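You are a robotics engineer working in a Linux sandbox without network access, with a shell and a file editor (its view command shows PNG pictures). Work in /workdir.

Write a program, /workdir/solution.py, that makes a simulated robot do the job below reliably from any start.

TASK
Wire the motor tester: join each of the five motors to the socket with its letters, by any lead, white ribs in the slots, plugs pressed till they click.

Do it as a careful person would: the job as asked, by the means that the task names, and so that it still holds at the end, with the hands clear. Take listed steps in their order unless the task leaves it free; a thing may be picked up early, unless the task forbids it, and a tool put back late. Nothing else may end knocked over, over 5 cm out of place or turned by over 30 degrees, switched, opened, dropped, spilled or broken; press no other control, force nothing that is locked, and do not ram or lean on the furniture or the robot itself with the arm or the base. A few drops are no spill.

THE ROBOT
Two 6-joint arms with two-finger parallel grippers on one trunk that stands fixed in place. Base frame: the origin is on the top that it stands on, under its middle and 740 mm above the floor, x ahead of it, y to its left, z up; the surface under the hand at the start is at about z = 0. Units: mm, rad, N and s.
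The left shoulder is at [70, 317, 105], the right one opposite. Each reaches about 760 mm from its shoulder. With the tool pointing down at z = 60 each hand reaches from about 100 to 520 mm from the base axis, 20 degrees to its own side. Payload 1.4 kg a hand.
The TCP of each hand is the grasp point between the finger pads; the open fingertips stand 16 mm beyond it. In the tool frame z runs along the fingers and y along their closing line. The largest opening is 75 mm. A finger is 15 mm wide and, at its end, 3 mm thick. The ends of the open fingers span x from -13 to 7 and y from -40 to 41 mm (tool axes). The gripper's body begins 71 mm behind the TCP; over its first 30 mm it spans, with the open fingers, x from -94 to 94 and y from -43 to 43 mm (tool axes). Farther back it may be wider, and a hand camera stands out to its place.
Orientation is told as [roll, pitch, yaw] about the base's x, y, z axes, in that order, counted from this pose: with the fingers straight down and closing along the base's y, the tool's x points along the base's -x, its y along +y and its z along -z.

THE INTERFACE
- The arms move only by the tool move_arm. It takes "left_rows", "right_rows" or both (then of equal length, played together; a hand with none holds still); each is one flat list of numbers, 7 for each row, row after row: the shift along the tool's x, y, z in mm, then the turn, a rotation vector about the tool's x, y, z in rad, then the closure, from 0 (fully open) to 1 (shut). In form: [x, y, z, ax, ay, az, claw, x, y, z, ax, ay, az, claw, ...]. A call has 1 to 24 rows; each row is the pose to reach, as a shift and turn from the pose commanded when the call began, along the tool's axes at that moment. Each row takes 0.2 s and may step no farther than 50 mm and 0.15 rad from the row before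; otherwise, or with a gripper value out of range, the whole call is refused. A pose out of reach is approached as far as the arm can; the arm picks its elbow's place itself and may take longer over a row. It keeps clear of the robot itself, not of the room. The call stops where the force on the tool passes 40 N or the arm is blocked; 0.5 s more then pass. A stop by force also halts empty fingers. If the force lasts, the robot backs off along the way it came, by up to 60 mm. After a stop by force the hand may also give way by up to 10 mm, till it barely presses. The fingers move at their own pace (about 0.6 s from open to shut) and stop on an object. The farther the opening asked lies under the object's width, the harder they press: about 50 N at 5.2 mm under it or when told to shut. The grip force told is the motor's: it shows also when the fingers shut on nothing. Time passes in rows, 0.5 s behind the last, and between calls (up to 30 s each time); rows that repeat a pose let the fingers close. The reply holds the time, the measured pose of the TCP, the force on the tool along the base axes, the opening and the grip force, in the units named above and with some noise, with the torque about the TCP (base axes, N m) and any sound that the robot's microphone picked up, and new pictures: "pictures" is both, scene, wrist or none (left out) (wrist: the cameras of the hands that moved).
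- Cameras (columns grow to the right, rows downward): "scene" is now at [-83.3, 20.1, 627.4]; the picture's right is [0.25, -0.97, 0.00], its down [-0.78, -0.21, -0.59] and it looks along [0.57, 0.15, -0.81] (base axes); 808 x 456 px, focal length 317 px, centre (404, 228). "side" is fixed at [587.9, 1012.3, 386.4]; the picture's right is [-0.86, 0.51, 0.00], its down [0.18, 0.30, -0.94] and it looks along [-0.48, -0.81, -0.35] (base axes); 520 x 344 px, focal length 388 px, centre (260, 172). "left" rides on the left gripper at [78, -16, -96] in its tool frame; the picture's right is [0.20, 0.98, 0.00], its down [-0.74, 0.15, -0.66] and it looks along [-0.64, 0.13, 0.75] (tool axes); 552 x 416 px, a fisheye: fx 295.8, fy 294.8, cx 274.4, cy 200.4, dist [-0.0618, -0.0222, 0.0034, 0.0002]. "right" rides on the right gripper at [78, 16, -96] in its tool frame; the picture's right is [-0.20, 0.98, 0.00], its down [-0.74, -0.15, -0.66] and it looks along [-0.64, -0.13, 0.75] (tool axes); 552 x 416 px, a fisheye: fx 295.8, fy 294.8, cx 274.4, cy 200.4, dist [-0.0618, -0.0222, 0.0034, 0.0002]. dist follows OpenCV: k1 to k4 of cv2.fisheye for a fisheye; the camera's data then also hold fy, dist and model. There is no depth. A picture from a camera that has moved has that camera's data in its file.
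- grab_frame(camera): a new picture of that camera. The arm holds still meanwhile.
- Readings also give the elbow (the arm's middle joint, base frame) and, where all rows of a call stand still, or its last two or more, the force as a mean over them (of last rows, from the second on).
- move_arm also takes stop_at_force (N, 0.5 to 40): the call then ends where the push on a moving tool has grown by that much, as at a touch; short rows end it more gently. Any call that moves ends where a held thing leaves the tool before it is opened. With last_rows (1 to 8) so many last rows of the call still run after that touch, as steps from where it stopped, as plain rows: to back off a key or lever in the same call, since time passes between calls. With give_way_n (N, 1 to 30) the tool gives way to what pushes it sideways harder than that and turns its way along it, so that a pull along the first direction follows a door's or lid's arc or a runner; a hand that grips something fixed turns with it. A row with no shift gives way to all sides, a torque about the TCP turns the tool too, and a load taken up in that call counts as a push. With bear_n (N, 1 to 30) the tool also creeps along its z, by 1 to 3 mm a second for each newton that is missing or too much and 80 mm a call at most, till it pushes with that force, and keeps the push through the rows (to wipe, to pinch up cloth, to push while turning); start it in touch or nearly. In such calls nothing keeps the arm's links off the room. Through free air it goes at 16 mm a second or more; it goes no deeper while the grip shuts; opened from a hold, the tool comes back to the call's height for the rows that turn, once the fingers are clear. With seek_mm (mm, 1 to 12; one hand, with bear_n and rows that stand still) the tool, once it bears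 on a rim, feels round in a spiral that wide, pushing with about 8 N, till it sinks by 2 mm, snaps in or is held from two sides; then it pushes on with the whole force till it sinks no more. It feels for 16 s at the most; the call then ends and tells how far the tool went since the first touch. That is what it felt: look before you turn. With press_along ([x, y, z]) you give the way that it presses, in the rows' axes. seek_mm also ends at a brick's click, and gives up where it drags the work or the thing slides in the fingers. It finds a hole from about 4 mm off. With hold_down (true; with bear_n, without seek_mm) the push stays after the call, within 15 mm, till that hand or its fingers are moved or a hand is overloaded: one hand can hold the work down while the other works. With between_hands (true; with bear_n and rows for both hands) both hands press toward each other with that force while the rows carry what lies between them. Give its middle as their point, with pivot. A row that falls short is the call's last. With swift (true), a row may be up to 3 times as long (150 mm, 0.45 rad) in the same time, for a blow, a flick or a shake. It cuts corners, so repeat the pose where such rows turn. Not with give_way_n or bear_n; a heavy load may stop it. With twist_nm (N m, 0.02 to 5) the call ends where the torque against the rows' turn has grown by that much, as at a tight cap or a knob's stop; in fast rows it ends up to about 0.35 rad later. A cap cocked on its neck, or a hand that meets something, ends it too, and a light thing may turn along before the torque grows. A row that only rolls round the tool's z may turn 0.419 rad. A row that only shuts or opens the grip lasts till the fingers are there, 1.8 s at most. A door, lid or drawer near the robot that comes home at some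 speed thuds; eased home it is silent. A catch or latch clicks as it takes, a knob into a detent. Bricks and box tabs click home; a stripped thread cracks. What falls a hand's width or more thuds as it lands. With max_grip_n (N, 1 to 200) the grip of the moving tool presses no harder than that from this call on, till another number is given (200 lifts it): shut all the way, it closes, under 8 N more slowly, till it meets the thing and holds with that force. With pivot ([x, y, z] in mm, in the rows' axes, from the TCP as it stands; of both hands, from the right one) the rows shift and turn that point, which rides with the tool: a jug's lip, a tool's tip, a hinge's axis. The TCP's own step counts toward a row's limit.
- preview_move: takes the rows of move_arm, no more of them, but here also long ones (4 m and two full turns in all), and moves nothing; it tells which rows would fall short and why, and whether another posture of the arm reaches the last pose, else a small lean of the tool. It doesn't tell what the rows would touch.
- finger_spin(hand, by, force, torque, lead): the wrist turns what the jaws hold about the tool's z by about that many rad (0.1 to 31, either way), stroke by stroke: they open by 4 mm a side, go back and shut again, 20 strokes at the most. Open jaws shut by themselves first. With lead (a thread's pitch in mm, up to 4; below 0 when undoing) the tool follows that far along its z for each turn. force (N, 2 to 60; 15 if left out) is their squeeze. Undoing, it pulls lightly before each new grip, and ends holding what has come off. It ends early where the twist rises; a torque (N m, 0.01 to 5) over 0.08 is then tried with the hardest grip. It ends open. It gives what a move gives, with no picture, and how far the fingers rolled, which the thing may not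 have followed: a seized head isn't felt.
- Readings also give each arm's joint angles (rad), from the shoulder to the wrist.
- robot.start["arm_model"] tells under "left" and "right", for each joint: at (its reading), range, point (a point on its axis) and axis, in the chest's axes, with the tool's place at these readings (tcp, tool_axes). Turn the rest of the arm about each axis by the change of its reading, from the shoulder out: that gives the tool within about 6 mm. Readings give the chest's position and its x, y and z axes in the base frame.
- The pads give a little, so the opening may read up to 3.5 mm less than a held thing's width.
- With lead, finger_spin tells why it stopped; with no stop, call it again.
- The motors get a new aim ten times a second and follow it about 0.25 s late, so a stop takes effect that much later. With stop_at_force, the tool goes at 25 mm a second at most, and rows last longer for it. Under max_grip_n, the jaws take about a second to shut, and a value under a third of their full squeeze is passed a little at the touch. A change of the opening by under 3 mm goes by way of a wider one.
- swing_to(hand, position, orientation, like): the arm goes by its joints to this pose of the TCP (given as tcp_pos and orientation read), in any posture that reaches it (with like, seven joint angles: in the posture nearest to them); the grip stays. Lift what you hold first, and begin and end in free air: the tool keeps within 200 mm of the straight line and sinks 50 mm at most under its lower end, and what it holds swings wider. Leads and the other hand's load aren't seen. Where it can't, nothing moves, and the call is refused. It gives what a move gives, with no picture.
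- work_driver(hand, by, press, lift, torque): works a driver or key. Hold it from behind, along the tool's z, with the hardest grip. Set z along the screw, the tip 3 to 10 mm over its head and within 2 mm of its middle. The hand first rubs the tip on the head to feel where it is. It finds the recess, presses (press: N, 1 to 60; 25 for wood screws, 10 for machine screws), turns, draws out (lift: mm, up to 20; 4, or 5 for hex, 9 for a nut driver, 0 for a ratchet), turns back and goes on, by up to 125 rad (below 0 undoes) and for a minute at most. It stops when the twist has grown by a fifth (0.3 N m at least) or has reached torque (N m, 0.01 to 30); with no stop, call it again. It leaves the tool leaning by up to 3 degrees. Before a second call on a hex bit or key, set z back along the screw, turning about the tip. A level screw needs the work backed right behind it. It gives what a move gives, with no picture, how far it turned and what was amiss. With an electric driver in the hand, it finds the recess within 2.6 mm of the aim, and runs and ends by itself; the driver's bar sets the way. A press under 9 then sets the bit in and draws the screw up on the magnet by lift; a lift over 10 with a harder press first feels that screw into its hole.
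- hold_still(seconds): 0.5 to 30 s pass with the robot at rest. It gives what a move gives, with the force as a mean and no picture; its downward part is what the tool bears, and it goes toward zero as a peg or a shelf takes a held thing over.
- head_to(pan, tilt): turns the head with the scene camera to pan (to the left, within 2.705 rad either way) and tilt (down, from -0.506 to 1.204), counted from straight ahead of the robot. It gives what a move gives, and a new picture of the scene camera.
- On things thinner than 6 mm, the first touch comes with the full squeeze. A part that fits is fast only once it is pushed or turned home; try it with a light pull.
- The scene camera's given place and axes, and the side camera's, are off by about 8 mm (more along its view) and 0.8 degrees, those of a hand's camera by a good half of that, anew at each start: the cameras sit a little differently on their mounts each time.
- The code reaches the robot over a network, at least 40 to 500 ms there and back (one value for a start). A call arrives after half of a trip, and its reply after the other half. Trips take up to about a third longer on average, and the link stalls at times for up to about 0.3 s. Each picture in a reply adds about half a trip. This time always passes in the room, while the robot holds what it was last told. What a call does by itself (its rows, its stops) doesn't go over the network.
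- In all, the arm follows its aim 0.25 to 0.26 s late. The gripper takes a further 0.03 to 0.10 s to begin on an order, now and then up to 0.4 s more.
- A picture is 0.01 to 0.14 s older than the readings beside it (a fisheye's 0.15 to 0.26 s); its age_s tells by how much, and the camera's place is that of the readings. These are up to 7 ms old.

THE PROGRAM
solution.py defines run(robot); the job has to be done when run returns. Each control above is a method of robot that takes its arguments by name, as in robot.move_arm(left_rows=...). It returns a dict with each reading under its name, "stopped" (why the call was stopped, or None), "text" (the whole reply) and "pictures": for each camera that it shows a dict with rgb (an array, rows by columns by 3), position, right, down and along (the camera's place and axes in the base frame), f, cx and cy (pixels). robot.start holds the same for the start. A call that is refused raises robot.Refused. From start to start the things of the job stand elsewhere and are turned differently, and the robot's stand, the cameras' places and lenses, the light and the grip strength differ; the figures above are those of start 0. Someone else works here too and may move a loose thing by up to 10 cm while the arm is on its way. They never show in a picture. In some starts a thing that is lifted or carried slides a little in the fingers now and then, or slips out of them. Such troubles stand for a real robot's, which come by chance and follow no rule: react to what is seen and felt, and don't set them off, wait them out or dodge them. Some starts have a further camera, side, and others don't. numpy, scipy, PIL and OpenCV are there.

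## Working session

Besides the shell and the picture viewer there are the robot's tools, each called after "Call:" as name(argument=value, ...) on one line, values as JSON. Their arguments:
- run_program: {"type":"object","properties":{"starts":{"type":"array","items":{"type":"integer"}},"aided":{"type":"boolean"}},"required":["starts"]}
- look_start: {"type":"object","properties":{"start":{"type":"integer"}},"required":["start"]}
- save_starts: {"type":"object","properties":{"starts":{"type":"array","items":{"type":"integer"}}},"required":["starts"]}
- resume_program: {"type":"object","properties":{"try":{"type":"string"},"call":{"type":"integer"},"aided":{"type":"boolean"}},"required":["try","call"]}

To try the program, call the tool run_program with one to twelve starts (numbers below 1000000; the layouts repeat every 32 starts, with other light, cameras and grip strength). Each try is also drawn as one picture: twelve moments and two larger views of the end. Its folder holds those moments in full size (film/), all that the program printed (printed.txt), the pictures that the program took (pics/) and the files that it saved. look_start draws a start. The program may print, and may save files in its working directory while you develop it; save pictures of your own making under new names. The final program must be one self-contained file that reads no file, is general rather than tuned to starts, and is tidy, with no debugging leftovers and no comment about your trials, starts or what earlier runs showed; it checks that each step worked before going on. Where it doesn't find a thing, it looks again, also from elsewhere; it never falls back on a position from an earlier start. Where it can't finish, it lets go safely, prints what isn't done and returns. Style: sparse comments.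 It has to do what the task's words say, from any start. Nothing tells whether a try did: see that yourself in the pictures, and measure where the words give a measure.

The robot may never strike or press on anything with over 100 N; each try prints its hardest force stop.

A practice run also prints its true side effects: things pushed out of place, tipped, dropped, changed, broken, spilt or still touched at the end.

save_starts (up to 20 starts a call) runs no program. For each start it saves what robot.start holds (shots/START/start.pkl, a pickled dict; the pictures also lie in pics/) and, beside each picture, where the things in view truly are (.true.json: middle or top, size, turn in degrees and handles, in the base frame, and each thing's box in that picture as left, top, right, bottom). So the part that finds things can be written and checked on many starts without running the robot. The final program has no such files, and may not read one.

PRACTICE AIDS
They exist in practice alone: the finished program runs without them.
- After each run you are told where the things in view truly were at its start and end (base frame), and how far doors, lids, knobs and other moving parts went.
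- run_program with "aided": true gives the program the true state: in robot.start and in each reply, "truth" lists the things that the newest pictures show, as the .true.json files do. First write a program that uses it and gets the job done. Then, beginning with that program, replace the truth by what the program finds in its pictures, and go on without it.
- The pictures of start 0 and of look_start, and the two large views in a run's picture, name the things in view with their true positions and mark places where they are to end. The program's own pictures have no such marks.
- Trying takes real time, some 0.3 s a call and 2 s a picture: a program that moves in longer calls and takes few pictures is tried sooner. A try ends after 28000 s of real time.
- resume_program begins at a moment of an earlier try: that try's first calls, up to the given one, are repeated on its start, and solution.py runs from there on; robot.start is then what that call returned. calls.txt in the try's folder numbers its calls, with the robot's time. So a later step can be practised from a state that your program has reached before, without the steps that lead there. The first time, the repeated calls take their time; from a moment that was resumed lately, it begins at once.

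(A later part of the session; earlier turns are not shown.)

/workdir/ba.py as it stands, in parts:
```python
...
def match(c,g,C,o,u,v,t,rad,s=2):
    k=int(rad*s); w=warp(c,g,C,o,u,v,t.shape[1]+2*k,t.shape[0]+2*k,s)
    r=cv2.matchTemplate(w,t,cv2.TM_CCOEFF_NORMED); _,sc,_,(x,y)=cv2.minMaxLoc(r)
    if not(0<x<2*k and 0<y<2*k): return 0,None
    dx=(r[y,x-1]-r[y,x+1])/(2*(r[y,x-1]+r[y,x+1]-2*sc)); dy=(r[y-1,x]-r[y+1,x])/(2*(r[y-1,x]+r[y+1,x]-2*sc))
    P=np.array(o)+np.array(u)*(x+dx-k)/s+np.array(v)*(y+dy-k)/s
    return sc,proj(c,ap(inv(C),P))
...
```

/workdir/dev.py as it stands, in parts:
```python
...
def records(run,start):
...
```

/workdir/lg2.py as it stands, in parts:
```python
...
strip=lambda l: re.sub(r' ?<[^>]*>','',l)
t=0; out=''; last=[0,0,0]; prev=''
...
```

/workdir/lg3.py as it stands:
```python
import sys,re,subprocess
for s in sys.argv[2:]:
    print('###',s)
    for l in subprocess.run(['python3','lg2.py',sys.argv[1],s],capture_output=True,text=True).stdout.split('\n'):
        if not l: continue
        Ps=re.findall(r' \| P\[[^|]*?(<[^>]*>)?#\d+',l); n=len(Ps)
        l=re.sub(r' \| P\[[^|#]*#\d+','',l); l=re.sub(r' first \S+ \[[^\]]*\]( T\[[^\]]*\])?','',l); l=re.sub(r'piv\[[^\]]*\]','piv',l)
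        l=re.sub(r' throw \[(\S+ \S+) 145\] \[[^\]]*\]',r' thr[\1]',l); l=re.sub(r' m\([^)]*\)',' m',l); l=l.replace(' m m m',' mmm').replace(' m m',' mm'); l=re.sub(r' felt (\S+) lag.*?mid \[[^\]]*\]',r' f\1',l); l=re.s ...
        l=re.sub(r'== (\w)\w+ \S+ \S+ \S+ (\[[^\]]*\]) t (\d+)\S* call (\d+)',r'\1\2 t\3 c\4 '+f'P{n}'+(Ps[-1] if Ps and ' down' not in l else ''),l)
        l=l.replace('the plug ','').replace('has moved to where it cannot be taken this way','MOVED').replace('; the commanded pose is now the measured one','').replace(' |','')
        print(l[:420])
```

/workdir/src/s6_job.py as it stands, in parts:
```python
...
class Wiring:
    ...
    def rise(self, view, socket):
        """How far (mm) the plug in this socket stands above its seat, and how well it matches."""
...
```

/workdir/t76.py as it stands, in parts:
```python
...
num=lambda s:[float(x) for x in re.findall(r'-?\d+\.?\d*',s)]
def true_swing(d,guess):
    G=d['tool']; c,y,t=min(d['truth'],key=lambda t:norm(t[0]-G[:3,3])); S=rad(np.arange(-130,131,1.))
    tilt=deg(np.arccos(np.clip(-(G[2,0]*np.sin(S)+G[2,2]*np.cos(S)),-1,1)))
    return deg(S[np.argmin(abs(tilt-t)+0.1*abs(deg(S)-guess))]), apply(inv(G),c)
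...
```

Call:
run_program(starts=[0,15,30,13,6,1,9,2,4,7,10,14], aided=true)

```text
start 0: the program ran to its end; ended at 447 s after 164 calls; force stops 0; side effects: none; picture: runs/038_start0/film.png
truly, at the start (base frame, mm): red-plugged lead middle [182.0, 601.0, 3.0]; red lead plug middle [186.0, 494.0, 6.0], turned 14.0 degrees; red lead plug middle [229.0, 504.0, 6.0], turned 14.0 degrees; blue-plugged lead middle [299.0, 609.0, 3.0]; blue lead plug middle [278.0, 503.0, 6.0], turned 0.0 degrees; blue lead plug middle [322.0, 503.0, 6.0], turned 0.0 degrees; green-plugged lead middle [399.0, 597.0, 3.0]; green lead plug middle [386.0, 489.0, 6.0], turned 5.0 degrees; green lead plug middle [430.0, 493.0, 6.0], turned 5.0 degrees; yellow-plugged lead middle [126.0, 26.0, 3.0]; yellow lead plug middle [103.0, 132.0, 6.0], turned -179.0 degrees; yellow lead plug middle [147.0, 132.0, 6.0], turned -179.0 degrees; orange-plugged lead middle [343.0, -84.0, 3.0]; orange lead plug middle [336.0, 24.0, 6.0], turned 172.0 degrees; orange lead plug middle [380.0, 18.0, 6.0], turned 172.0 degrees; ring gear middle [290.0, -265.0, 14.0], turned -90.0 degrees
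truly, at the end (base frame, mm): red-plugged lead middle [182.0, 601.0, 3.0]; red lead plug middle [186.0, 494.0, 6.0], turned 14.0 degrees; red lead plug middle [229.0, 504.0, 6.0], turned 14.0 degrees; blue-plugged lead middle [312.0, 273.0, 63.0]; blue lead plug middle [242.0, 320.0, 48.0], turned -90.0 degrees; blue lead plug middle [352.0, 200.0, 69.0], turned -89.0 degrees; green-plugged lead middle [400.0, 600.0, 3.0]; green lead plug middle [384.0, 495.0, 6.0], turned 3.0 degrees; green lead plug middle [430.0, 493.0, 6.0], turned 5.0 degrees; yellow-plugged lead middle [126.0, 26.0, 3.0]; yellow lead plug middle [103.0, 132.0, 6.0], turned -179.0 degrees; yellow lead plug middle [147.0, 132.0, 6.0], turned -179.0 degrees; orange-plugged lead middle [315.0, 207.0, 89.0]; orange lead plug middle [242.0, 170.0, 48.0], turned -91.0 degrees; orange lead plug middle [352.0, 270.0, 70.0], turned -89.0 degrees; ring gear middle [290.0, -265.0, 14.0], turned -90.0 degrees
seated 4 t 446.7

start 15: the program ran to its end; ended at 481 s after 198 calls; force stops 1, the hardest at 40 N; side effects: none; picture: runs/038_start15/film.png
truly, at the start (base frame, mm): red-plugged lead middle [44.0, 527.0, 3.0]; red lead plug middle [13.0, 424.0, 6.0], turned -5.0 degrees; red lead plug middle [57.0, 420.0, 6.0], turned -5.0 degrees; blue-plugged lead middle [180.0, 553.0, 3.0]; blue lead plug middle [157.0, 447.0, 6.0], turned -4.0 degrees; blue lead plug middle [198.0, 447.0, 6.0], turned -1.0 degrees; green-plugged lead middle [253.0, 556.0, 3.0]; green lead plug middle [240.0, 452.0, 6.0], turned 5.0 degrees; green lead plug middle [281.0, 449.0, 6.0], turned 5.0 degrees; yellow-plugged lead middle [197.0, -160.0, 3.0]; yellow lead plug middle [137.0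, -70.0, 6.0], turned -158.0 degrees; yellow lead plug middle [178.0, -53.0, 6.0], turned -158.0 degrees; orange-plugged lead middle [296.0, -104.0, 3.0]; orange lead plug middle [229.0, -19.0, 6.0], turned -153.0 degrees; orange lead plug middle [268.0, 1.0, 6.0], turned -153.0 degrees; ring gear middle [240.0, -315.0, 14.0], turned -90.0 degrees
truly, at the end (base frame, mm): red-plugged lead middle [44.0, 527.0, 3.0]; red lead plug middle [13.0, 424.0, 6.0], turned -5.0 degrees; red lead plug middle [57.0, 420.0, 6.0], turned -5.0 degrees; blue-plugged lead middle [186.0, 549.0, 3.0]; blue lead plug middle [162.0, 440.0, 6.0], turned -6.0 degrees; blue lead plug middle [198.0, 447.0, 6.0], turned -5.0 degrees; green-plugged lead middle [274.0, 229.0, 75.0]; green lead plug middle [192.0, 270.0, 48.0], turned -90.0 degrees; green lead plug middle [302.0, 150.0, 70.0], turned -91.0 degrees; yellow-plugged lead middle [198.0, -160.0, 3.0]; yellow lead plug middle [137.0, -70.0, 6.0], turned -158.0 degrees; yellow lead plug middle [183.0, -52.0, 6.0], turned -160.0 degrees; orange-plugged lead middle [289.0, 141.0, 70.0]; orange lead plug middle [192.0, 120.0, 48.0], turned -90.0 degrees; orange lead plug middle [302.0, 220.0, 69.0], turned -90.0 degrees; ring gear middle [240.0, -315.0, 14.0], turned -90.0 degrees
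seated 4 t 481.1

start 30: the program ran to its end; ended at 489 s after 185 calls; force stops 0; side effects: none; picture: runs/038_start30/film.png
truly, at the start (base frame, mm): red-plugged lead middle [131.0, 580.0, 3.0]; red lead plug middle [98.0, 477.0, 6.0], turned -6.0 degrees; red lead plug middle [142.0, 472.0, 6.0], turned -6.0 degrees; blue-plugged lead middle [197.0, 646.0, 3.0]; blue lead plug middle [218.0, 539.0, 6.0], turned 22.0 degrees; blue lead plug middle [258.0, 556.0, 6.0], turned 22.0 degrees; green-plugged lead middle [360.0, 647.0, 3.0]; green lead plug middle [324.0, 545.0, 6.0], turned -8.0 degrees; green lead plug middle [367.0, 539.0, 6.0], turned -8.0 degrees; yellow-plugged lead middle [115.0, 2.0, 3.0]; yellow lead plug middle [145.0, 107.0, 6.0], turned 152.0 degrees; yellow lead plug middle [184.0, 86.0, 6.0], turned 153.0 degrees; orange-plugged lead middle [322.0, -39.0, 3.0]; orange lead plug middle [319.0, 69.0, 6.0], turned 169.0 degrees; orange lead plug middle [363.0, 61.0, 6.0], turned 169.0 degrees; ring gear middle [290.0, -215.0, 14.0], turned -90.0 degrees
truly, at the end (base frame, mm): red-plugged lead middle [131.0, 580.0, 3.0]; red lead plug middle [98.0, 477.0, 6.0], turned -6.0 degrees; red lead plug middle [142.0, 472.0, 6.0], turned -6.0 degrees; blue-plugged lead middle [339.0, 333.0, 78.0]; blue lead plug middle [242.0, 370.0, 48.0], turned -90.0 degrees; blue lead plug middle [352.0, 250.0, 69.0], turned -90.0 degrees; green-plugged lead middle [396.0, 488.0, 46.0]; green lead plug middle [280.0, 540.0, 9.0], turned -104.0 degrees; green lead plug middle [352.0, 460.0, 69.0], turned -90.0 degrees; yellow-plugged lead middle [115.0, 2.0, 3.0]; yellow lead plug middle [145.0, 107.0, 6.0], turned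 152.0 degrees; yellow lead plug middle [184.0, 86.0, 6.0], turned 152.0 degrees; orange-plugged lead middle [312.0, 263.0, 73.0]; orange lead plug middle [242.0, 220.0, 49.0], turned -91.0 degrees; orange lead plug middle [352.0, 320.0, 70.0], turned -90.0 degrees; ring gear middle [290.0, -215.0, 14.0], turned -90.0 degrees
seated 5 t 488.6

start 13: the program ran to its end; ended at 431 s after 160 calls; force stops 0; side effects: none; picture: runs/038_start13/film.png
truly, at the start (base frame, mm): red-plugged lead middle [224.0, 618.0, 3.0]; red lead plug middle [166.0, 527.0, 6.0], turned -21.0 degrees; red lead plug middle [207.0, 511.0, 6.0], turned -21.0 degrees; blue-plugged lead middle [297.0, 615.0, 3.0]; blue lead plug middle [251.0, 518.0, 6.0], turned -14.0 degrees; blue lead plug middle [293.0, 507.0, 6.0], turned -14.0 degrees; green-plugged lead middle [387.0, 618.0, 3.0]; green lead plug middle [408.0, 512.0, 6.0], turned 23.0 degrees; green lead plug middle [449.0, 529.0, 6.0], turned 23.0 degrees; yellow-plugged lead middle [94.0, 28.0, 3.0]; yellow lead plug middle [71.0, 134.0, 6.0], turned -180.0 degrees; yellow lead plug middle [115.0, 134.0, 6.0], turned -180.0 degrees; orange-plugged lead middle [349.0, -68.0, 3.0]; orange lead plug middle [355.0, 41.0, 6.0], turned 165.0 degrees; orange lead plug middle [397.0, 29.0, 6.0], turned 165.0 degrees; ring gear middle [290.0, -265.0, 14.0], turned -90.0 degrees
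truly, at the end (base frame, mm): red-plugged lead middle [224.0, 618.0, 3.0]; red lead plug middle [166.0, 527.0, 6.0], turned -21.0 degrees; red lead plug middle [207.0, 511.0, 6.0], turned -21.0 degrees; blue-plugged lead middle [304.0, 266.0, 61.0]; blue lead plug middle [242.0, 320.0, 48.0], turned -90.0 degrees; blue lead plug middle [352.0, 200.0, 69.0], turned -90.0 degrees; green-plugged lead middle [387.0, 618.0, 3.0]; green lead plug middle [408.0, 512.0, 6.0], turned 23.0 degrees; green lead plug middle [449.0, 529.0, 6.0], turned 23.0 degrees; yellow-plugged lead middle [94.0, 28.0, 3.0]; yellow lead plug middle [71.0, 134.0, 6.0], turned -180.0 degrees; yellow lead plug middle [115.0, 134.0, 6.0], turned -180.0 degrees; orange-plugged lead middle [320.0, 192.0, 71.0]; orange lead plug middle [242.0, 170.0, 48.0], turned -91.0 degrees; orange lead plug middle [352.0, 270.0, 69.0], turned -91.0 degrees; ring gear middle [290.0, -265.0, 14.0], turned -90.0 degrees
seated 4 t 430.2

start 6: the program ran to its end; ended at 480 s after 170 calls; force stops 0; side effects: none; picture: runs/038_start6/film.png
truly, at the start (base frame, mm): red-plugged lead middle [213.0, 651.0, 3.0]; red lead plug middle [159.0, 557.0, 6.0], turned -18.0 degrees; red lead plug middle [201.0, 544.0, 6.0], turned -18.0 degrees; blue-plugged lead middle [311.0, 667.0, 3.0]; blue lead plug middle [273.0, 566.0, 6.0], turned -9.0 degrees; blue lead plug middle [317.0, 559.0, 6.0], turned -9.0 degrees; green-plugged lead middle [463.0, 660.0, 3.0]; green lead plug middle [419.0, 561.0, 6.0], turned -12.0 degrees; green lead plug middle [462.0, 552.0, 6.0], turned -12.0 degrees; yellow-plugged lead middle [176.0, -23.0, 3.0]; yellow lead plug middle [127.0, 74.0, 6.0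], turned -165.0 degrees; yellow lead plug middle [170.0, 85.0, 6.0], turned -165.0 degrees; orange-plugged lead middle [294.0, -25.0, 3.0]; orange lead plug middle [324.0, 79.0, 6.0], turned 152.0 degrees; orange lead plug middle [363.0, 59.0, 6.0], turned 153.0 degrees; ring gear middle [290.0, -215.0, 14.0], turned -90.0 degrees
truly, at the end (base frame, mm): red-plugged lead middle [388.0, 506.0, 42.0]; red lead plug middle [300.0, 618.0, 8.0], turned -166.0 degrees; red lead plug middle [352.0, 460.0, 69.0], turned -90.0 degrees; blue-plugged lead middle [323.0, 326.0, 74.0]; blue lead plug middle [242.0, 370.0, 48.0], turned -90.0 degrees; blue lead plug middle [352.0, 250.0, 70.0], turned -91.0 degrees; green-plugged lead middle [463.0, 660.0, 3.0]; green lead plug middle [419.0, 561.0, 6.0], turned -12.0 degrees; green lead plug middle [462.0, 552.0, 6.0], turned -12.0 degrees; yellow-plugged lead middle [176.0, -23.0, 3.0]; yellow lead plug middle [127.0, 74.0, 6.0], turned -165.0 degrees; yellow lead plug middle [170.0, 85.0, 6.0], turned -165.0 degrees; orange-plugged lead middle [319.0, 255.0, 92.0]; orange lead plug middle [242.0, 220.0, 48.0], turned -91.0 degrees; orange lead plug middle [352.0, 320.0, 69.0], turned -90.0 degrees; ring gear middle [290.0, -215.0, 14.0], turned -90.0 degrees
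seated 5 t 478.9

start 1: the program ran to its end; ended at 544 s after 173 calls; force stops 0; side effects: rig orange lead is still touched; picture: runs/038_start1/film.png
truly, at the start (base frame, mm): red-plugged lead middle [229.0, 604.0, 3.0]; red lead plug middle [185.0, 516.0, 6.0], turned -32.0 degrees; red lead plug middle [223.0, 493.0, 6.0], turned -32.0 degrees; blue-plugged lead middle [281.0, 654.0, 3.0]; blue lead plug middle [251.0, 550.0, 6.0], turned -5.0 degrees; blue lead plug middle [294.0, 546.0, 6.0], turned -5.0 degrees; green-plugged lead middle [385.0, 628.0, 3.0]; green lead plug middle [360.0, 523.0, 6.0], turned -2.0 degrees; green lead plug middle [404.0, 522.0, 6.0], turned -2.0 degrees; yellow-plugged lead middle [135.0, 48.0, 3.0]; yellow lead plug middle [85.0, 144.0, 6.0], turned -164.0 degrees; yellow lead plug middle [127.0, 156.0, 6.0], turned -164.0 degrees; orange-plugged lead middle [297.0, -102.0, 3.0]; orange lead plug middle [317.0, 5.0, 6.0], turned 158.0 degrees; orange lead plug middle [358.0, -12.0, 6.0], turned 158.0 degrees; ring gear middle [290.0, -265.0, 14.0], turned -90.0 degrees
truly, at the end (base frame, mm): red-plugged lead middle [229.0, 604.0, 3.0]; red lead plug middle [185.0, 516.0, 6.0], turned -32.0 degrees; red lead plug middle [223.0, 493.0, 6.0], turned -31.0 degrees; blue-plugged lead middle [311.0, 267.0, 60.0]; blue lead plug middle [242.0, 320.0, 48.0], turned -90.0 degrees; blue lead plug middle [352.0, 200.0, 69.0], turned -90.0 degrees; green-plugged lead middle [385.0, 628.0, 3.0]; green lead plug middle [360.0, 523.0, 6.0], turned -2.0 degrees; green lead plug middle [404.0, 522.0, 6.0], turned -2.0 degrees; yellow-plugged lead middle [135.0, 48.0, 3.0]; yellow lead plug middle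 [85.0, 144.0, 6.0], turned -164.0 degrees; yellow lead plug middle [127.0, 156.0, 6.0], turned -164.0 degrees; orange-plugged lead middle [224.0, 95.0, 75.0]; orange lead plug middle [150.0, 68.0, 41.0], turned -106.0 degrees; orange lead plug middle [351.0, 130.0, 70.0], turned -92.0 degrees; ring gear middle [290.0, -265.0, 14.0], turned -90.0 degrees
seated 3 t 542.3

start 9: the program ran to its end; ended at 435 s after 171 calls; force stops 0; side effects: none; picture: runs/038_start9/film.png
truly, at the start (base frame, mm): red-plugged lead middle [133.0, 528.0, 3.0]; red lead plug middle [77.0, 436.0, 6.0], turned -19.0 degrees; red lead plug middle [118.0, 421.0, 6.0], turned -19.0 degrees; blue-plugged lead middle [223.0, 607.0, 3.0]; blue lead plug middle [244.0, 501.0, 6.0], turned 23.0 degrees; blue lead plug middle [285.0, 518.0, 6.0], turned 23.0 degrees; green-plugged lead middle [392.0, 638.0, 3.0]; green lead plug middle [362.0, 534.0, 6.0], turned -5.0 degrees; green lead plug middle [406.0, 530.0, 6.0], turned -5.0 degrees; yellow-plugged lead middle [103.0, 20.0, 3.0]; yellow lead plug middle [83.0, 127.0, 6.0], turned 179.0 degrees; yellow lead plug middle [127.0, 126.0, 6.0], turned 179.0 degrees; orange-plugged lead middle [379.0, -62.0, 3.0]; orange lead plug middle [364.0, 45.0, 6.0], turned 176.0 degrees; orange lead plug middle [408.0, 42.0, 6.0], turned 176.0 degrees; ring gear middle [290.0, -265.0, 14.0], turned -90.0 degrees
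truly, at the end (base frame, mm): red-plugged lead middle [133.0, 528.0, 3.0]; red lead plug middle [77.0, 436.0, 6.0], turned -19.0 degrees; red lead plug middle [118.0, 421.0, 6.0], turned -19.0 degrees; blue-plugged lead middle [322.0, 278.0, 74.0]; blue lead plug middle [242.0, 320.0, 48.0], turned -90.0 degrees; blue lead plug middle [352.0, 201.0, 70.0], turned -89.0 degrees; green-plugged lead middle [392.0, 638.0, 3.0]; green lead plug middle [362.0, 534.0, 6.0], turned -5.0 degrees; yellow-plugged lead middle [103.0, 20.0, 3.0]; yellow lead plug middle [83.0, 127.0, 6.0], turned 179.0 degrees; yellow lead plug middle [127.0, 126.0, 6.0], turned 179.0 degrees; orange-plugged lead middle [303.0, 83.0, 42.0]; orange lead plug middle [352.0, 130.0, 69.0], turned -90.0 degrees; orange lead plug middle [249.0, 51.0, 8.0], turned 47.0 degrees; ring gear middle [290.0, -265.0, 14.0], turned -90.0 degrees; gear retainer middle [264.0, -395.0, 5.0], turned -45.0 degrees
seated 3 t 434.4

start 2: the program ran to its end; ended at 429 s after 163 calls; force stops 0; side effects: none; picture: runs/038_start2/film.png
truly, at the start (base frame, mm): red-plugged lead middle [256.0, 494.0, 3.0]; red lead plug middle [187.0, 412.0, 6.0], turned -29.0 degrees; red lead plug middle [225.0, 391.0, 6.0], turned -29.0 degrees; blue-plugged lead middle [337.0, 539.0, 3.0]; blue lead plug middle [275.0, 450.0, 6.0], turned -28.0 degrees; blue lead plug middle [315.0, 434.0, 6.0], turned -22.0 degrees; green-plugged lead middle [497.0, 502.0, 3.0]; green lead plug middle [438.0, 411.0, 6.0], turned -22.0 degrees; green lead plug middle [478.0, 395.0, 6.0], turned -22.0 degrees; yellow-plugged lead middle [188.0, -124.0, 3.0]; yellow lead plug middle [122.0, -38.0, 6.0],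 turned -154.0 degrees; yellow lead plug middle [161.0, -19.0, 6.0], turned -154.0 degrees; orange-plugged lead middle [340.0, -168.0, 3.0]; orange lead plug middle [276.0, -81.0, 6.0], turned -155.0 degrees; orange lead plug middle [316.0, -62.0, 6.0], turned -155.0 degrees; ring gear middle [290.0, -365.0, 14.0], turned -90.0 degrees
truly, at the end (base frame, mm): red-plugged lead middle [256.0, 499.0, 3.0]; red lead plug middle [186.0, 412.0, 6.0], turned -27.0 degrees; red lead plug middle [228.0, 399.0, 6.0], turned -31.0 degrees; blue-plugged lead middle [342.0, 183.0, 76.0]; blue lead plug middle [242.0, 220.0, 49.0], turned -90.0 degrees; blue lead plug middle [352.0, 100.0, 69.0], turned -90.0 degrees; green-plugged lead middle [497.0, 502.0, 3.0]; green lead plug middle [438.0, 411.0, 6.0], turned -22.0 degrees; green lead plug middle [478.0, 395.0, 6.0], turned -22.0 degrees; yellow-plugged lead middle [204.0, -115.0, 3.0]; yellow lead plug middle [122.0, -38.0, 6.0], turned -147.0 degrees; yellow lead plug middle [172.0, -12.0, 6.0], turned -145.0 degrees; orange-plugged lead middle [338.0, -31.0, 37.0]; orange lead plug middle [192.0, -74.0, 9.0], turned -80.0 degrees; orange lead plug middle [352.0, 30.0, 69.0], turned -90.0 degrees; ring gear middle [290.0, -365.0, 14.0], turned -90.0 degrees
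seated 3 t 428.9

start 4: the program ran to its end; ended at 560 s after 224 calls; force stops 0; side effects: none; picture: runs/038_start4/film.png
truly, at the start (base frame, mm): red-plugged lead middle [153.0, 595.0, 3.0]; red lead plug middle [140.0, 487.0, 6.0], turned 5.0 degrees; red lead plug middle [183.0, 491.0, 6.0], turned 5.0 degrees; blue-plugged lead middle [280.0, 627.0, 3.0]; blue lead plug middle [228.0, 532.0, 6.0], turned -17.0 degrees; blue lead plug middle [270.0, 520.0, 6.0], turned -17.0 degrees; green-plugged lead middle [416.0, 626.0, 3.0]; green lead plug middle [379.0, 525.0, 6.0], turned -9.0 degrees; green lead plug middle [423.0, 518.0, 6.0], turned -9.0 degrees; yellow-plugged lead middle [46.0, -63.0, 3.0]; yellow lead plug middle [74.0, 42.0, 6.0], turned 154.0 degrees; yellow lead plug middle [113.0, 22.0, 6.0], turned 154.0 degrees; orange-plugged lead middle [223.0, -99.0, 3.0]; orange lead plug middle [210.0, 9.0, 6.0], turned 175.0 degrees; orange lead plug middle [254.0, 5.0, 6.0], turned 175.0 degrees; ring gear middle [240.0, -265.0, 14.0], turned -90.0 degrees
truly, at the end (base frame, mm): red-plugged lead middle [153.0, 595.0, 3.0]; red lead plug middle [140.0, 487.0, 6.0], turned 5.0 degrees; red lead plug middle [183.0, 491.0, 6.0], turned 5.0 degrees; blue-plugged lead middle [269.0, 275.0, 73.0]; blue lead plug middle [192.0, 320.0, 48.0], turned -90.0 degrees; blue lead plug middle [303.0, 200.0, 70.0], turned -90.0 degrees; green-plugged lead middle [416.0, 626.0, 3.0]; green lead plug middle [379.0, 525.0, 6.0], turned -9.0 degrees; green lead plug middle [423.0, 518.0, 6.0], turned -9.0 degrees; yellow-plugged lead middle [46.0, -63.0, 3.0]; yellow lead plug middle [74.0, 42.0, 6.0], turned 154.0 degrees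; yellow lead plug middle [113.0, 22.0, 6.0], turned 154.0 degrees; orange-plugged lead middle [260.0, 201.0, 89.0]; orange lead plug middle [192.0, 170.0, 49.0], turned -91.0 degrees; orange lead plug middle [303.0, 270.0, 70.0], turned -90.0 degrees; ring gear middle [240.0, -265.0, 14.0], turned -90.0 degrees
seated 4 t 559.6

start 7: the program ran to its end; ended at 446 s after 162 calls; force stops 0; side effects: none; picture: runs/038_start7/film.png
truly, at the start (base frame, mm): red-plugged lead middle [91.0, 650.0, 3.0]; red lead plug middle [125.0, 548.0, 6.0], turned 30.0 degrees; red lead plug middle [163.0, 570.0, 6.0], turned 30.0 degrees; blue-plugged lead middle [250.0, 677.0, 5.0]; blue lead plug middle [219.0, 570.0, 6.0], turned -6.0 degrees; blue lead plug middle [251.0, 576.0, 7.0], turned -16.0 degrees; green-plugged lead middle [274.0, 681.0, 4.0]; green lead plug middle [309.0, 580.0, 6.0], turned 30.0 degrees; green lead plug middle [348.0, 601.0, 6.0], turned 33.0 degrees; yellow-plugged lead middle [175.0, -31.0, 3.0]; yellow lead plug middle [114.0, 59.0, 6.0], turned -158.0 degrees; yellow lead plug middle [155.0, 76.0, 6.0], turned -158.0 degrees; orange-plugged lead middle [321.0, -24.0, 3.0]; orange lead plug middle [349.0, 81.0, 6.0], turned 153.0 degrees; orange lead plug middle [388.0, 61.0, 6.0], turned 153.0 degrees; wiring chart middle [517.0, 393.0, 133.0], turned -82.0 degrees
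truly, at the end (base frame, mm): red-plugged lead middle [91.0, 651.0, 3.0]; red lead plug middle [125.0, 548.0, 6.0], turned 30.0 degrees; red lead plug middle [163.0, 571.0, 6.0], turned 30.0 degrees; blue-plugged lead middle [289.0, 322.0, 99.0]; blue lead plug middle [193.0, 370.0, 49.0], turned -89.0 degrees; blue lead plug middle [303.0, 250.0, 70.0], turned -90.0 degrees; green-plugged lead middle [318.0, 332.0, 115.0]; green lead plug middle [321.0, 357.0, 23.0], turned -68.0 degrees; green lead plug middle [320.0, 424.0, 48.0], turned -174.0 degrees; yellow-plugged lead middle [296.0, 161.0, 42.0]; yellow lead plug middle [250.0, 27.0, 9.0], turned 164.0 degrees; yellow lead plug middle [302.0, 180.0, 69.0], turned -90.0 degrees; orange-plugged lead middle [321.0, -24.0, 3.0]; orange lead plug middle [388.0, 61.0, 6.0], turned 153.0 degrees; ring gear middle [240.0, -215.0, 14.0], turned -90.0 degrees; gear retainer middle [214.0, -345.0, 5.0], turned -45.0 degrees
seated 3 t 445.6

start 10: the program ran to its end; ended at 498 s after 181 calls; force stops 0; side effects: none; picture: runs/038_start10/film.png
truly, at the start (base frame, mm): red-plugged lead middle [107.0, 504.0, 3.0]; red lead plug middle [106.0, 396.0, 6.0], turned 11.0 degrees; red lead plug middle [149.0, 404.0, 6.0], turned 11.0 degrees; blue-plugged lead middle [233.0, 548.0, 3.0]; blue lead plug middle [266.0, 445.0, 6.0], turned 29.0 degrees; blue lead plug middle [304.0, 467.0, 6.0], turned 29.0 degrees; green-plugged lead middle [399.0, 550.0, 3.0]; green lead plug middle [362.0, 448.0, 6.0], turned -8.0 degrees; green lead plug middle [406.0, 442.0, 6.0], turned -8.0 degrees; yellow-plugged lead middle [72.0, -66.0, 3.0]; yellow lead plug middle [85.0, 42.0, 6.0], turned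 161.0 degrees; yellow lead plug middle [126.0, 28.0, 6.0], turned 161.0 degrees; orange-plugged lead middle [184.0, -118.0, 3.0]; orange lead plug middle [169.0, -11.0, 6.0], turned 176.0 degrees; orange lead plug middle [213.0, -14.0, 6.0], turned 176.0 degrees; ring gear middle [290.0, -315.0, 14.0], turned -90.0 degrees
truly, at the end (base frame, mm): red-plugged lead middle [107.0, 504.0, 3.0]; red lead plug middle [106.0, 396.0, 6.0], turned 11.0 degrees; red lead plug middle [149.0, 404.0, 6.0], turned 11.0 degrees; blue-plugged lead middle [305.0, 215.0, 62.0]; blue lead plug middle [242.0, 270.0, 48.0], turned -90.0 degrees; blue lead plug middle [352.0, 150.0, 69.0], turned -90.0 degrees; green-plugged lead middle [399.0, 550.0, 3.0]; green lead plug middle [362.0, 448.0, 6.0], turned -8.0 degrees; green lead plug middle [406.0, 442.0, 6.0], turned -8.0 degrees; yellow-plugged lead middle [72.0, -66.0, 3.0]; yellow lead plug middle [85.0, 42.0, 6.0], turned 161.0 degrees; yellow lead plug middle [126.0, 28.0, 6.0], turned 161.0 degrees; orange-plugged lead middle [313.0, 150.0, 87.0]; orange lead plug middle [242.0, 120.0, 49.0], turned -90.0 degrees; orange lead plug middle [352.0, 220.0, 70.0], turned -89.0 degrees; ring gear middle [290.0, -315.0, 14.0], turned -90.0 degrees
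seated 4 t 496.9

start 14: the program ran to its end; ended at 462 s after 166 calls; force stops 0; side effects: none; picture: runs/038_start14/film.png
truly, at the start (base frame, mm): red-plugged lead middle [111.0, 543.0, 3.0]; red lead plug middle [41.0, 461.0, 6.0], turned -28.0 degrees; red lead plug middle [80.0, 440.0, 6.0], turned -28.0 degrees; blue-plugged lead middle [256.0, 550.0, 4.0]; blue lead plug middle [219.0, 445.0, 6.0], turned -11.0 degrees; blue lead plug middle [249.0, 450.0, 6.0], turned -18.0 degrees; green-plugged lead middle [314.0, 546.0, 4.0]; green lead plug middle [306.0, 442.0, 6.0], turned 9.0 degrees; green lead plug middle [348.0, 441.0, 6.0], turned 9.0 degrees; yellow-plugged lead middle [143.0, -159.0, 3.0]; yellow lead plug middle [122.0, -53.0, 6.0], turned 180.0 degrees; yellow lead plug middle [166.0, -53.0, 6.0], turned 180.0 degrees; orange-plugged lead middle [388.0, -98.0, 3.0]; orange lead plug middle [325.0, -11.0, 6.0], turned -156.0 degrees; orange lead plug middle [365.0, 7.0, 6.0], turned -156.0 degrees; ring gear middle [240.0, -315.0, 14.0], turned -90.0 degrees
truly, at the end (base frame, mm): red-plugged lead middle [120.0, 540.0, 3.0]; red lead plug middle [41.0, 461.0, 6.0], turned -28.0 degrees; red lead plug middle [124.0, 424.0, 6.0], turned -8.0 degrees; blue-plugged lead middle [238.0, 378.0, 71.0]; blue lead plug middle [167.0, 431.0, 9.0], turned 171.0 degrees; blue lead plug middle [302.0, 360.0, 69.0], turned -90.0 degrees; green-plugged lead middle [191.0, 390.0, 44.0]; green lead plug middle [176.0, 463.0, 8.0], turned -87.0 degrees; green lead plug middle [120.0, 478.0, 11.0], turned 120.0 degrees; yellow-plugged lead middle [143.0, -159.0, 3.0]; yellow lead plug middle [122.0, -53.0, 6.0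], turned 180.0 degrees; yellow lead plug middle [166.0, -53.0, 6.0], turned 180.0 degrees; orange-plugged lead middle [388.0, -98.0, 3.0]; orange lead plug middle [325.0, -11.0, 6.0], turned -156.0 degrees; orange lead plug middle [365.0, 7.0, 6.0], turned -156.0 degrees; ring gear middle [240.0, -315.0, 14.0], turned -90.0 degrees
seated 1 t 460.9
```

```bash
cd /workdir; cat lg2.py | head -70; cat > t81.py <<'E'
from dev import *
import re
from t76 import true_swing,num
for f in sorted(sum([glob.glob(f'runs/{r}_start*/log.txt') for r in sys.argv[1:]],[])):
    run,st=re.search(r'runs/(\d+)_start(\d+)',f).groups()
    L=[l for l in open(f) if not re.match(r'\s+(go|creep|fix) ',l)]; R=None
    for i,l in enumerate(L):
        if l.startswith('  vault'):
            R=R or records(run,int(st))
            m=re.search(r'held \[(.*?)\] (-?\d+) (\d) ([\d.]+) w ([\d.]+) ([\d.]+)',L[i-2])
            if not m: continue
            d0=R[int(L[i-1].split()[1])]; s0,c0=true_swing(d0,int(m[2])); n=num(l)
            out=f"{st:>2}@{d0['clock']:<4.0f} r{m[3]} w{m[5]} s{m[2]}/{s0:.0f} c{num(m[1])[0]:.0f},{num(m[1])[2]:.0f}/{c0[0]:.0f},{c0[2]:.0f} at{n[0]:.0f},{n[1]:.0f} L{n[3]:.0f} g{n[5]:.0f}"
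            for j in range(i+1,min(i+14,len(L))):
                k=L[j]
                if k.startswith('  vset') or k.startswith('  vend'):
                    e=num(k)[:3]; T=[(num(a),float(t)) for a,t in re.findall(r'<\[(.*?)\] y-?\d+ t(\d+)>',k)]; T=[t for t in T if abs(t[0][1]-n[1])<16 and abs(t[0][0]-n[0])<45]
                    out+=f" | e{e[0]:.0f},{e[2]:.0f} "+(f"P{T[0][0][0]:.0f},{T[0][0][1]-n[1]:.0f},{T[0][0][2]:.0f}t{T[0][1]:.0f}" if T else '?')
                if k.startswith('  held'):
                    m2=re.search(r'held \[(.*?)\] (-?\d+) (\d) ([\d.]+)',k); s1,c1=true_swing(R[int(L[j+1].split()[1])],int(m2[2])); out+=f" || s{m2[2]}/{s1:.0f} c{num(m2[1])[0]:.0f},{num(m2[1])[2]:.0f}/{c1[0]:.0f},{c1[2]:.0f} m{m2[4]} #{L[j+1].split()[1]}"; break
                if '!!' in k: out+=' LOST '+k[5:40].strip(); break
            print(out)
E
python3 t81.py 038
```

```text
import sys,re
# very condensed log: lg2.py RUN START [from-time] [to-time]
L=open(f'/workdir/runs/{sys.argv[1]}_start{sys.argv[2]}/log.txt').read().split('\n'); t0=float(sys.argv[3]) if len(sys.argv)>3 else 0; t1=float(sys.argv[4]) if len(sys.argv)>4 else 1e9
def sq(s):
    s=re.sub(r'np\.float\d+','',s); s=re.sub(r' +',' ',s); s=s.replace('[ ','[').replace('. ',' ').replace('.]',']').replace(' ]',']'); s=re.sub(r'([ \[(-])0\.',r'\1.',s); return s.strip()
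def vec(s): return [float(x) for x in re.search(r'\[([^\]]*)\]',s).group(1).replace(',',' ').split()]
def nearest(l,p):
    T=re.findall(r'<\[([^\]]*)\] (y\S+ t\d+)>',l)
    if not T: return ''
    c,r=min(T,key=lambda t:sum((float(a)-b)**2 for a,b in zip(t[0].split(),p))); return '<'+' '.join(f'{float(a):.0f}' for a in c.split())+' '+r+'>'
strip=lambda l: re.sub(r' ?<[^>]*>','',l)
t=0; out=''; last=[0,0,0]; prev=''
for l in L:
    w=l.split()
    if not w or w[0] in('go','fix','cal','fingers') or l[0]=='{': continue
    k=w[0]; s=''
    if k=='==':
        t=float(re.search(r' t (\S+)',l).group(1)); s='\n'+sq(l).replace("('motor', ",'m').replace("('box', ",'b').replace("'",'').replace(')','').replace('(','').replace(',','')
    elif k=='snap': s=f'#{w[1]}' if prev in('plug',) or low else ''
    elif k in('plug','near'):
        last=vec(l); m=float(re.findall(r'\] (-?\d\.\d+)',strip(l))[0]); low=m<.7
        if k=='plug': V=re.findall(r'\[[^\]]*\]',l); s=f' | P[{last[0]:.0f} {last[1]:.0f} {last[2]:.0f}]n'+sq(V[1])+'r'+sq(V[2])+f'{m:.2f}'[1:]+nearest(l,last)
        else: s=f' n{m:.2f}'.replace('0.','.')
    elif k=='down':
        e=vec(l); s=f' down[{e[0]:.0f} {e[1]:.0f} {e[2]:.0f}]s'+re.search(r'\] (-?\d+) axis',l).group(1)+nearest(l,last)
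    elif k=='held':
        e=vec(l); r=strip(l).split(']')[1].split(); low=float(r[2])<.7; T=re.search(r'T\[([^\]]*)\]',l); T=[float(x) for x in T.group(1).split()] if T else None
        s=f' H{e[0]:.0f},{e[2]:.0f}s{r[0]}'+(f'r{r[1]}' if r[1]!='0' else '')+(f' m{r[2]}' if low else '')+(f' F{float(r[5]):.0f}' if prev in('down','stalled','wall') else '')+(f'(T{T[0]:.0f},{T[2]:.0f})' if T and prev!='miss' else '')
        if prev=='miss' or (prev=='held' and not low and not pv): s=''
    elif k=='pivot': e=vec(l); s=f' | piv[{e[0]:.0f} {e[1]:.0f}]g'+w[w.index('goal')+1]; last=e
    elif k=='tamp': e=vec(l); T=re.search(r'T\[([^\]]*)\]',l); s=f' t{e[2]:.0f}'
    elif k=='skew': s=f'k{w[1]}' if w[1]!='0' else ''
    elif k=='push': s=' +'
    elif k=='wall': e=vec(l); s=f' wall[{e[0]:.0f} {e[1]:.0f} {e[2]:.0f}]'+nearest(l,last).split('y')[-1]
    elif k=='miss': e=vec(l); s=f' m({e[0]:.1f},{e[1]:.1f})'+('' if 'None' in l else 'S')
    elif k=='pressed': e=vec(l); s=f' {"OK" if w[1]=="True" else "NO"}[{e[0]:.0f} {e[1]:.0f} {e[2]:.0f}]'
    elif k=='rise': r=strip(l); e=vec(r); m=float(r.split(']')[1]); low=m<.5; s=f' rise{e[2]:.0f}/{m:.2f}'
    elif k=='HEARD': s=' '+w[1].upper() if w[1]!='snap' else ''
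    elif k=='grasp': s=f' | G{w[1]} s{w[2]}r{w[3]}'+('' if w[4]=='True' else ' unusable')
    else: s=' '+sq(strip(l))[:150]
    pv=k=='pivot' or (k in('snap','fix') and 'pv' in dir() and pv and prev!='held')
    if k not in('snap','HEARD','skew','tamp'): prev=k
    if t0<=t<=t1: out+=s
print(out)
 0@183  r3 w12.3 s-55/-61 c-10,16/-10,16 at-80,50 L21 g2 | e-5,-1 P-80,0,47t40 | e3,-0 P-69,0,53t4 || s-4/-1 c-0,26/3,20 m0.75 #24
 0@363  r1 w12.2 s-54/-58 c-11,18/-10,18 at-80,-100 L21 g-6 | e-6,0 P-82,-1,48t36 | e6,-2 P-68,-2,50t1 || s-6/-6 c-1,28/1,23 m0.83 #54
 1@189  r0 w15.8 s-55/-58 c-9,18/-5,17 at-76,50 L21 g2 | e-5,1 P-80,1,52t39 | e-2,0 P-69,1,54t15 || s-14/-13 c-2,26/2,20 m0.77 #18
 1@384  r1 w12.4 s-55/-60 c-13,18/-13,18 at-82,-100 L21 g-10 | e-5,0 P-82,0,48t70 | e-2,-0 P-73,-2,52t55 || s-3/47 c-3,27/-4,22 m0.6 #48
10@228  r3 w12.2 s-57/-65 c-13,16/-15,17 at-83,50 L21 g2 | e-6,-1 P-82,0,45t43 | e1,0 P-70,0,50t10 || s-14/-8 c-3,26/0,24 m0.7 #30
10@410  r1 w12.2 s-54/-58 c-10,18/-9,18 at-79,-100 L21 g-22 | e-5,-0 P-81,0,48t36 | e1,-1 P-70,0,49t7 || s-26/-28 c-6,24/-4,23 m0.71 #61
13@182  r3 w12.2 s-55/-59 c-12,19/-9,19 at-80,50 L21 g2 | e-5,0 P-82,1,48t37 | e4,0 P-69,1,54t4 || s-4/-2 c-2,29/2,22 m0.76 #23
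13@352  r1 w12.2 s-66/-70 c-13,15/-12,15 at-84,-100 L21 g-6 | e-6,2 P-85,1,48t47 | e8,-1 P-68,-3,54t1 || s0/-4 c-1,28/2,20 m0.83 #51
14@112  r0 w14.3 s-52/-64 c-10,16/-12,13 at-77,50 L21 g-10 | e-7,-2 P-78,0,48t42 LOST stopped in row 9 (left hand): the h
15@174  r3 w12.0 s-56/-61 c-12,18/-13,21 at-80,50 L21 g2 | e-6,-0 P-81,1,45t44 | e2,0 P-69,0,50t6 || s-8/-3 c-0,28/1,25 m0.82 #25
30@338  r1 w12.3 s-64/-67 c-15,18/-15,17 at-85,-100 L21 g2 | e-6,-1 P-84,-1,48t46 | e2,-0 P-71,-2,54t12 || s-9/-10 c-5,30/-1,23 m0.87 #51
 4@164  r3 w12.2 s-55/-58 c-10,17/-11,18 at-79,0 L21 g2 | e-6,-0 P-81,0,47t39 | e4,-0 P-68,-1,52t1 || s2/0 c-0,28/3,22 m0.89 #23
 4@334  r3 w12.2 s-54/-58 c-12,20/-11,20 at-80,-100 L21 g2 | e-5,-0 P-81,0,48t37 | e4,-1 P-69,-2,51t6 || s-4/-3 c-1,29/2,25 m0.82 #51
 6@136  r3 w12.2 s-66/-68 c-13,16/-10,16 at-84,50 L21 g2 | e-5,-0 P-84,0,47t46 | e5,3 P-64,2,58t22 || s2/-19 c-1,29/-3,20 m0.39 #17
 6@327  r1 w12.2 s-59/-63 c-12,17/-10,17 at-81,-100 L21 g2 | e-5,0 P-83,0,49t41 | e-1,-1 P-71,-1,55t17 || s-11/-16 c-5,29/-0,20 m0.87 #46
 9@134  r3 w12.2 s-60/-65 c-12,19/-7,18 at-81,50 L21 g2 | e-6,-1 P-84,0,49t43 | e5,0 P-69,0,55t3 || s-1/0 c-1,30/4,22 m0.72 #17
 9@317  r1 w12.2 s-64/-69 c-14,17/-13,18 at-84,-100 L21 g-10 | e-5,-1 P-83,-1,46t46 | e6,0 P-68,-2,52t1 || s-7/-9 c-4,30/-1,24 m0.86 #50
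```

```bash
cd /workdir; cat > L <<'E'
#!/bin/bash
python3 lg3.py "$@" | sed 's/ vset \[[^]]*\]\( T\[[^]]*\]\)\?//g; s/ vend \[[^]]*\]\( T\[[^]]*\]\)\?/ v/g; s/ vault \[[^]]*\] [-0-9]* [-0-9]* goal / V/g; s/; the comm[^!]*//g; s/ pivg-\?[0-9]*//g; s/(T[-0-9,]*)//g; s/ n\.[0-9]*//g; s/ down\[[^]]*\]/ /g; s/ wall\[[^]]*\]-\?[0-9]* / w/g; s/ F[0-9]\b//g; s/ t-\?[0-9]\b//g; s/ f-\?[0-9]*\.[0-9]//g; s/OK\[[^]]*\]/OK/g; s/ rise[-0-9]*\/0\.[6-9][0-9]*//g' | cut -c1-${W:-260}
E
sed -i 's/print(l\[:420\])/print(l[:1500])/' lg3.py; cat > A <<'E'
#!/bin/bash
# all B steps and all troubled steps
W=2000 ./L "$@" | python3 -c "
import sys,re
for l in sys.stdin:
    l=l.rstrip()
    if l.startswith('###') or '!!' in l or 'NO' in l or 'END' in l or re.match(r'\w\[\w\d\] ',l):
        l=re.sub(r'stopped in row \d+ \(left hand\): ','',l); l=re.sub(r'short [\d.]+ [^[]*','short',l); l=re.sub(r' laid \[.*?\] T\[.*?\]','',l); l=re.sub(r'(mS? )+',lambda m:'m%d%s '%(m[0].count('m'),'S'*('S' in m[0])),l); l=re.sub(r'H-?\d+,-?\d+s','s',l); l=re.sub(r' c\d+ ',' ',l)
        print(l[:${W:-300}])
"
E
chmod +x A; W=280 ./A 038 0 15 30 13 6 1 9 2 4 7 10 14
```

```text
### 0
b[m0] t98 P1<-15 215 9 y-104 t90> G3.22 s85r1 !! lies badly
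b[m0] t103 P0 POP s1 thr[-85 255] s1 m1 l3.1 OK
b[m0] t143 P3 G0.58 s-55r3 s-55<-7 300 9 y128 t82> s-55r3 m0.39#23 V2 v s-4r3 s-4r3 m0.65#25 s-4r3 m0.64#26 s-5r3 m0.64#27 m1 l3.0 OK rise-3/0.53
o[m4] t330 P3 G1.19 s-55r1 s-55<9 -282 8 y-41 t90>k-10 s-54r1 V-6 v s-6r1 m2 l3.3 OK
r[] t442 P0 END seated 4 t 446.7
### 15
g[m0] t92 P1 G2.86 s85r1 s70<-11 211 9 y-102 t90>k10 !! something is in the way of the hand
g[m0] t109 P1<-11 211 9 y-101 t90> G3.81 s75r1 !! lies badly
g[m0] t113 P0 POP s2 thr[-85 255] s3 m1 l3.2 OK
g[m0] t149 P1 G0.46 s-55r3 s-55<-92 296 9 y153 t84> s-56r3 V2 v s-8r3 m1 l3.5 OK rise-2/0.56
g[m0 b1] t208 P0 short
g[m0 b1] t221 P0 POP s-3 m1 l4.3 NO[1 0 -10] s-1 m2 l3.9 OK
o[m4] t336 P3 G0.74 s-55r1 s-55<-76 -311 9 y37 t85> s-55r1 !! is held the wrong way lay [-8.9 -310.1 17.5] [.7 .5 -.5]
o[m4] t377 P1 G2.14 s85r3 s85<-21 -314 10 y-50 t90> s85r3 wt19> s10r3 m2 l3.6 OK
b[] t476 P0 END seated 4 t 481.1
### 30
b[m0] t95 P3<-21 206 8 y-167 t90> G1.39 s-65r3#15 !! MOVED
b[m0] t120 P3 G2.61 s80r1 s85<-21 206 8 y-167 t90>k10 s85r1 wt36> s9r1 m2 l3.3 OK
o[m4] t304 P3 G2.34 s-65r1 s-65<-5 -240 10 y-64 t90>k10 s-64r1 V2 v s-9r1 m1 l3.5 OK
g[m0] t484 P0 END seated 5 t 488.6
### 13
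b[m0] t95 P1<-19 212 9 y-104 t90> G3.73 s85r1 !! lies badly
b[m0] t100 P0 POP s0 thr[-85 255] s1 m1 l3.5 OK
b[m0] t140 P3 G0.82 s-55r3 s-55<20 322 8 y130 t90> s-55r3 V2 v s-4r3 s-5r3 m0.64#24 s-4r3 m0.62#25 s-6r3 m0.67#26 m1 s-5r3 m0.67#27 m1 l3.2 OK rise-3/0.50
o[m4] t320 P3 G1.4 s-65r1 s-65<-26 -272 8 y-50 t90>k-10 s-66r1 V-6 v s0r1 m1 l3.8 OK
r[] t425 P0 END seated 4 t 430.2
### 6
b[m0] t91 P3 G1.29 s-65r3 s-65<-9 270 9 y-125 t90> s-66r3 V2 v s2r3 m0.39#17 s-20r3 m0.68#18 m1 l2.8 OK
o[m4] t287 P3 G1.04 s-60r1 s-60<22 -317 8 y-10 t90> s-59r1 V2 v s-11r1 m1 l4.1 OK
r[m0] t474 P0 END seated 5 t 478.9
### 1
b[m0] t147 P3 G1.18 s-55r0 s-55<34 337 7 y20 t86> s-55 V2 v s-14 m1 l3.6 OK
o[m4] t347 P3 G1.13 s-55r1 s-55<-1 -300 8 y-21 t90>k-10 s-55r1 V-10 v s-3r1 m0.6#48 s-3r1 m0.62#49 s-2r1 m0.62#50 m3 l4.9 NO[-5 9 -14] s17r1 + wt46> s0r1 m0.57#55 s-14r1 m0.67#56 m4 l2.9 NO[-7 1 -10] s-11r1 m4 l3.0 NO[-4 4 -10] !! does not click lay [-123.4 -219.1 39.8] [-.7 -.5 
o[m4] t538 P0 END seated 3 t 542.3
### 9
b[m0] t93 P3 G0.76 s-55r3 s-60<-19 271 8 y-152 t90> s-60r3 m0.57#16 V2 v s-1r3 s-4r3 m0.64#18 s-4r3 m0.67#19 s-6r3 m0.67#20 m1 s-6r3 m0.68#21 m1 s-5r3 m0.68#22 m1 l4.1 OK rise-3/0.56
b[m0 b1] t174 P0 POP s-2 m1 l.6 NO[-0 0 -1] s6 s7 m2S l3.1 OK
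o[m4] t284 P3 G1.12 s-65r1 s-65<13 -302 8 y-28 t90> s-64r1 V-10 v s-7r1 m2 l3.4 OK
o[m4 b4] t355 P0 POP !! the fingers stand .0 mm1 apart
o[b4] t372 P1<48 -104 16 y-90 t87> G1.29 s-55r3#58 !! MOVED
o[b4] t390 P0 POP s1 thr[-85 -255] s-2 m2 l3.8 OK
o[m4] t429 P0 END seated 3 t 434.4
### 2
b[m0] t79 P1<-15 259 10 y-121 t90> G4.76 s100r1 !! lies badly
b[m0] t84 P0 POP s2 thr[-85 255] s3 m2 l3.2 OK
b[m0] t125 P3 G0.94 s85r1 s80<-65 269 8 y150 t87> s80r1 wt28> s1r1 m1 l4.1 OK
o[m4] t301 P3 G1.43 s-65r1 s-65<-31 -247 8 y-53 t90>k-10 s-67r1 !! is held the wrong way lay [-64.9 -271.6 17.8] [.8 .5 -.4]
o[m4] t341 P1 G2.51 s-65r1 s-80<-79 -281 11 y-71 t93> s-80r1 !! is held the wrong way lay [-125.5 -252.7 19.7] [.9 .4 -.2]
o[m4] t379 P0 POP s9 thr[-85 -255] s10 m2 l4.1 OK
o[m4] t424 P0 END seated 3 t 428.9
### 4
b[m0] t79 P1<-15 243 10 y-115 t90> G3.88 s75r1 !! lies badly
b[m0] t83 P0 POP s0 thr[-85 255] s11 m1 l3.7 OK
b[m0] t122 P3 G0.62 s-55r3 s-55<-9 309 9 y127 t84> s-55r3 m0.25#22 V2 v s2r3 m1 l3.6 OK
o[m4] t300 P3 G1.78 s-55r3 s-55<10 -302 8 y-19 t90>k-10 s-54r3 V2 v s-4r3 m2 l.9 NO[-0 -2 -1] s-5r3 s-1r3 m4S l1.4 NO[-1 1 -1] s-1r3 m1 l1.3 NO[-1 0 -1] s-3r3 s-2r3 m3S l1.2 NO[-0 1 -1] s-3r3 m2 l1.3 NO[-1 0 -1] s-3r3 s1r3 m2S l1.3 NO[-1 0 -1] s-3r3 s-3r3 m1S l.5 NO[4 -6 -0] s-2r
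r[] t555 P0 END seated 4 t 559.6
### 7
b[m0] t92 P1 G0.85 s90r0 s65<26 278 10 y-123 t80>k10 s65 wt11> s-4 m2 l4.0 OK
y[m4] t267 P3<-4 -267 8 y-40 t90> G1.15 s-65r1#43 !! is not where it was
y[m4] t294 P2<-4 -267 8 y-40 t90> G1.9 s-65r1#46 !! is not where it was
y[m4] t326 P0 POP s-1 thr[-85 -255] s0 m4 l3.1 OK
y[m4] t376 P3<-1 -239 6 y163 t88> G4.63 s-70r0 !! lies badly
y[m4] t395 P0 POP s-1 thr[-70 -285] s1 m2 l3.3 OK
y[m4] t441 P0 END seated 3 t 445.6
### 10
b[] t30 P2 G0.0 s65r0 s65<7 247 6 y29 t90> s65 short[10.9 258.3 194.5] !! the held thing left the tool
b[m0] t130 P3<-23 247 8 y152 t88> G7.76 s95r2 unusable !! lies badly
b[m0] t151 P0 POP s-1 thr[-85 255] s4 m1 l2.9 OK
b[m0] t197 P3 G0.96 s-65r3 s-60<-60 245 9 y153 t84>k-10 s-57r3 m0.57#29 V2 v s-14r3 s-11r3 m0.67#31 s-12r3 m0.69#32 s-12r3 m0.69#33 m2 l3.0 OK rise-4/0.48#35
o[m4] t373 P3 G1.2 s-55r1 s-55<-10 -270 8 y-27 t90>k-10 s-54r1 V-22 v s-26r1 m2 l2.7 OK
g[] t492 P0 END seated 4 t 496.9
### 14
b[m0] t87 P1 G1.62 s-65r3 s-65<-70 251 10 y164 t77> s-52 m0.5#15 V-10 short[-72.9 48.7 65.5] !! the held thing left the tool lay [-87.7 228.6 17.5] [.7 -.5 -.5]
b[m0] t144 P1 G1.18 s95r0 s95<-89 235 9 y-176 t90>k10 s95 short[59.3 173.1 55.4] !! the held thing left the tool
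b[m0] t186 P0 POP s-5 thr[-85 255] s-13 m0.59#22 s-13 m0.69#23 m1 l2.6 OK
b[m0] t228 P1<-5 198 10 y107 t91> !! is out of reach
b[m0] t233 P0 POP s-2 thr[-70 285] s-2 m2 l2.9 OK
b[m0] t272 P1<-52 238 10 y146 t90> G1.02 s-65r1#37#38 !! is not where it was
b[m0] t293 P1<-56 248 10 y149 t90> G8.19 s-75r2 unusable !! lies badly
b[m0] t301 P0 POP s-5 thr[-120 225] s-5 m2 l3.5 OK
b[m0] t342 P2<-26 196 8 y-135 t90> G4.14 s-70r1#50 !! is not where it was
b[m0] t364 P1<-31 198 8 y116 t90> G8.36 s-90r1 unusable !! lies badly
b[m0] t370 P0 POP s-1 thr[-30 280] s-1 m1 l3.8 OK
b[m0] t409 P1<13 240 13 y83 t103> G13.07 s-105r1 unusable !! lies badly
b[m0] t414 P0 POP s-1 thr[-100 270] s-6 m2 l2.7 OK
b[m0] t458 P0 END seated 1 t 460.9
```

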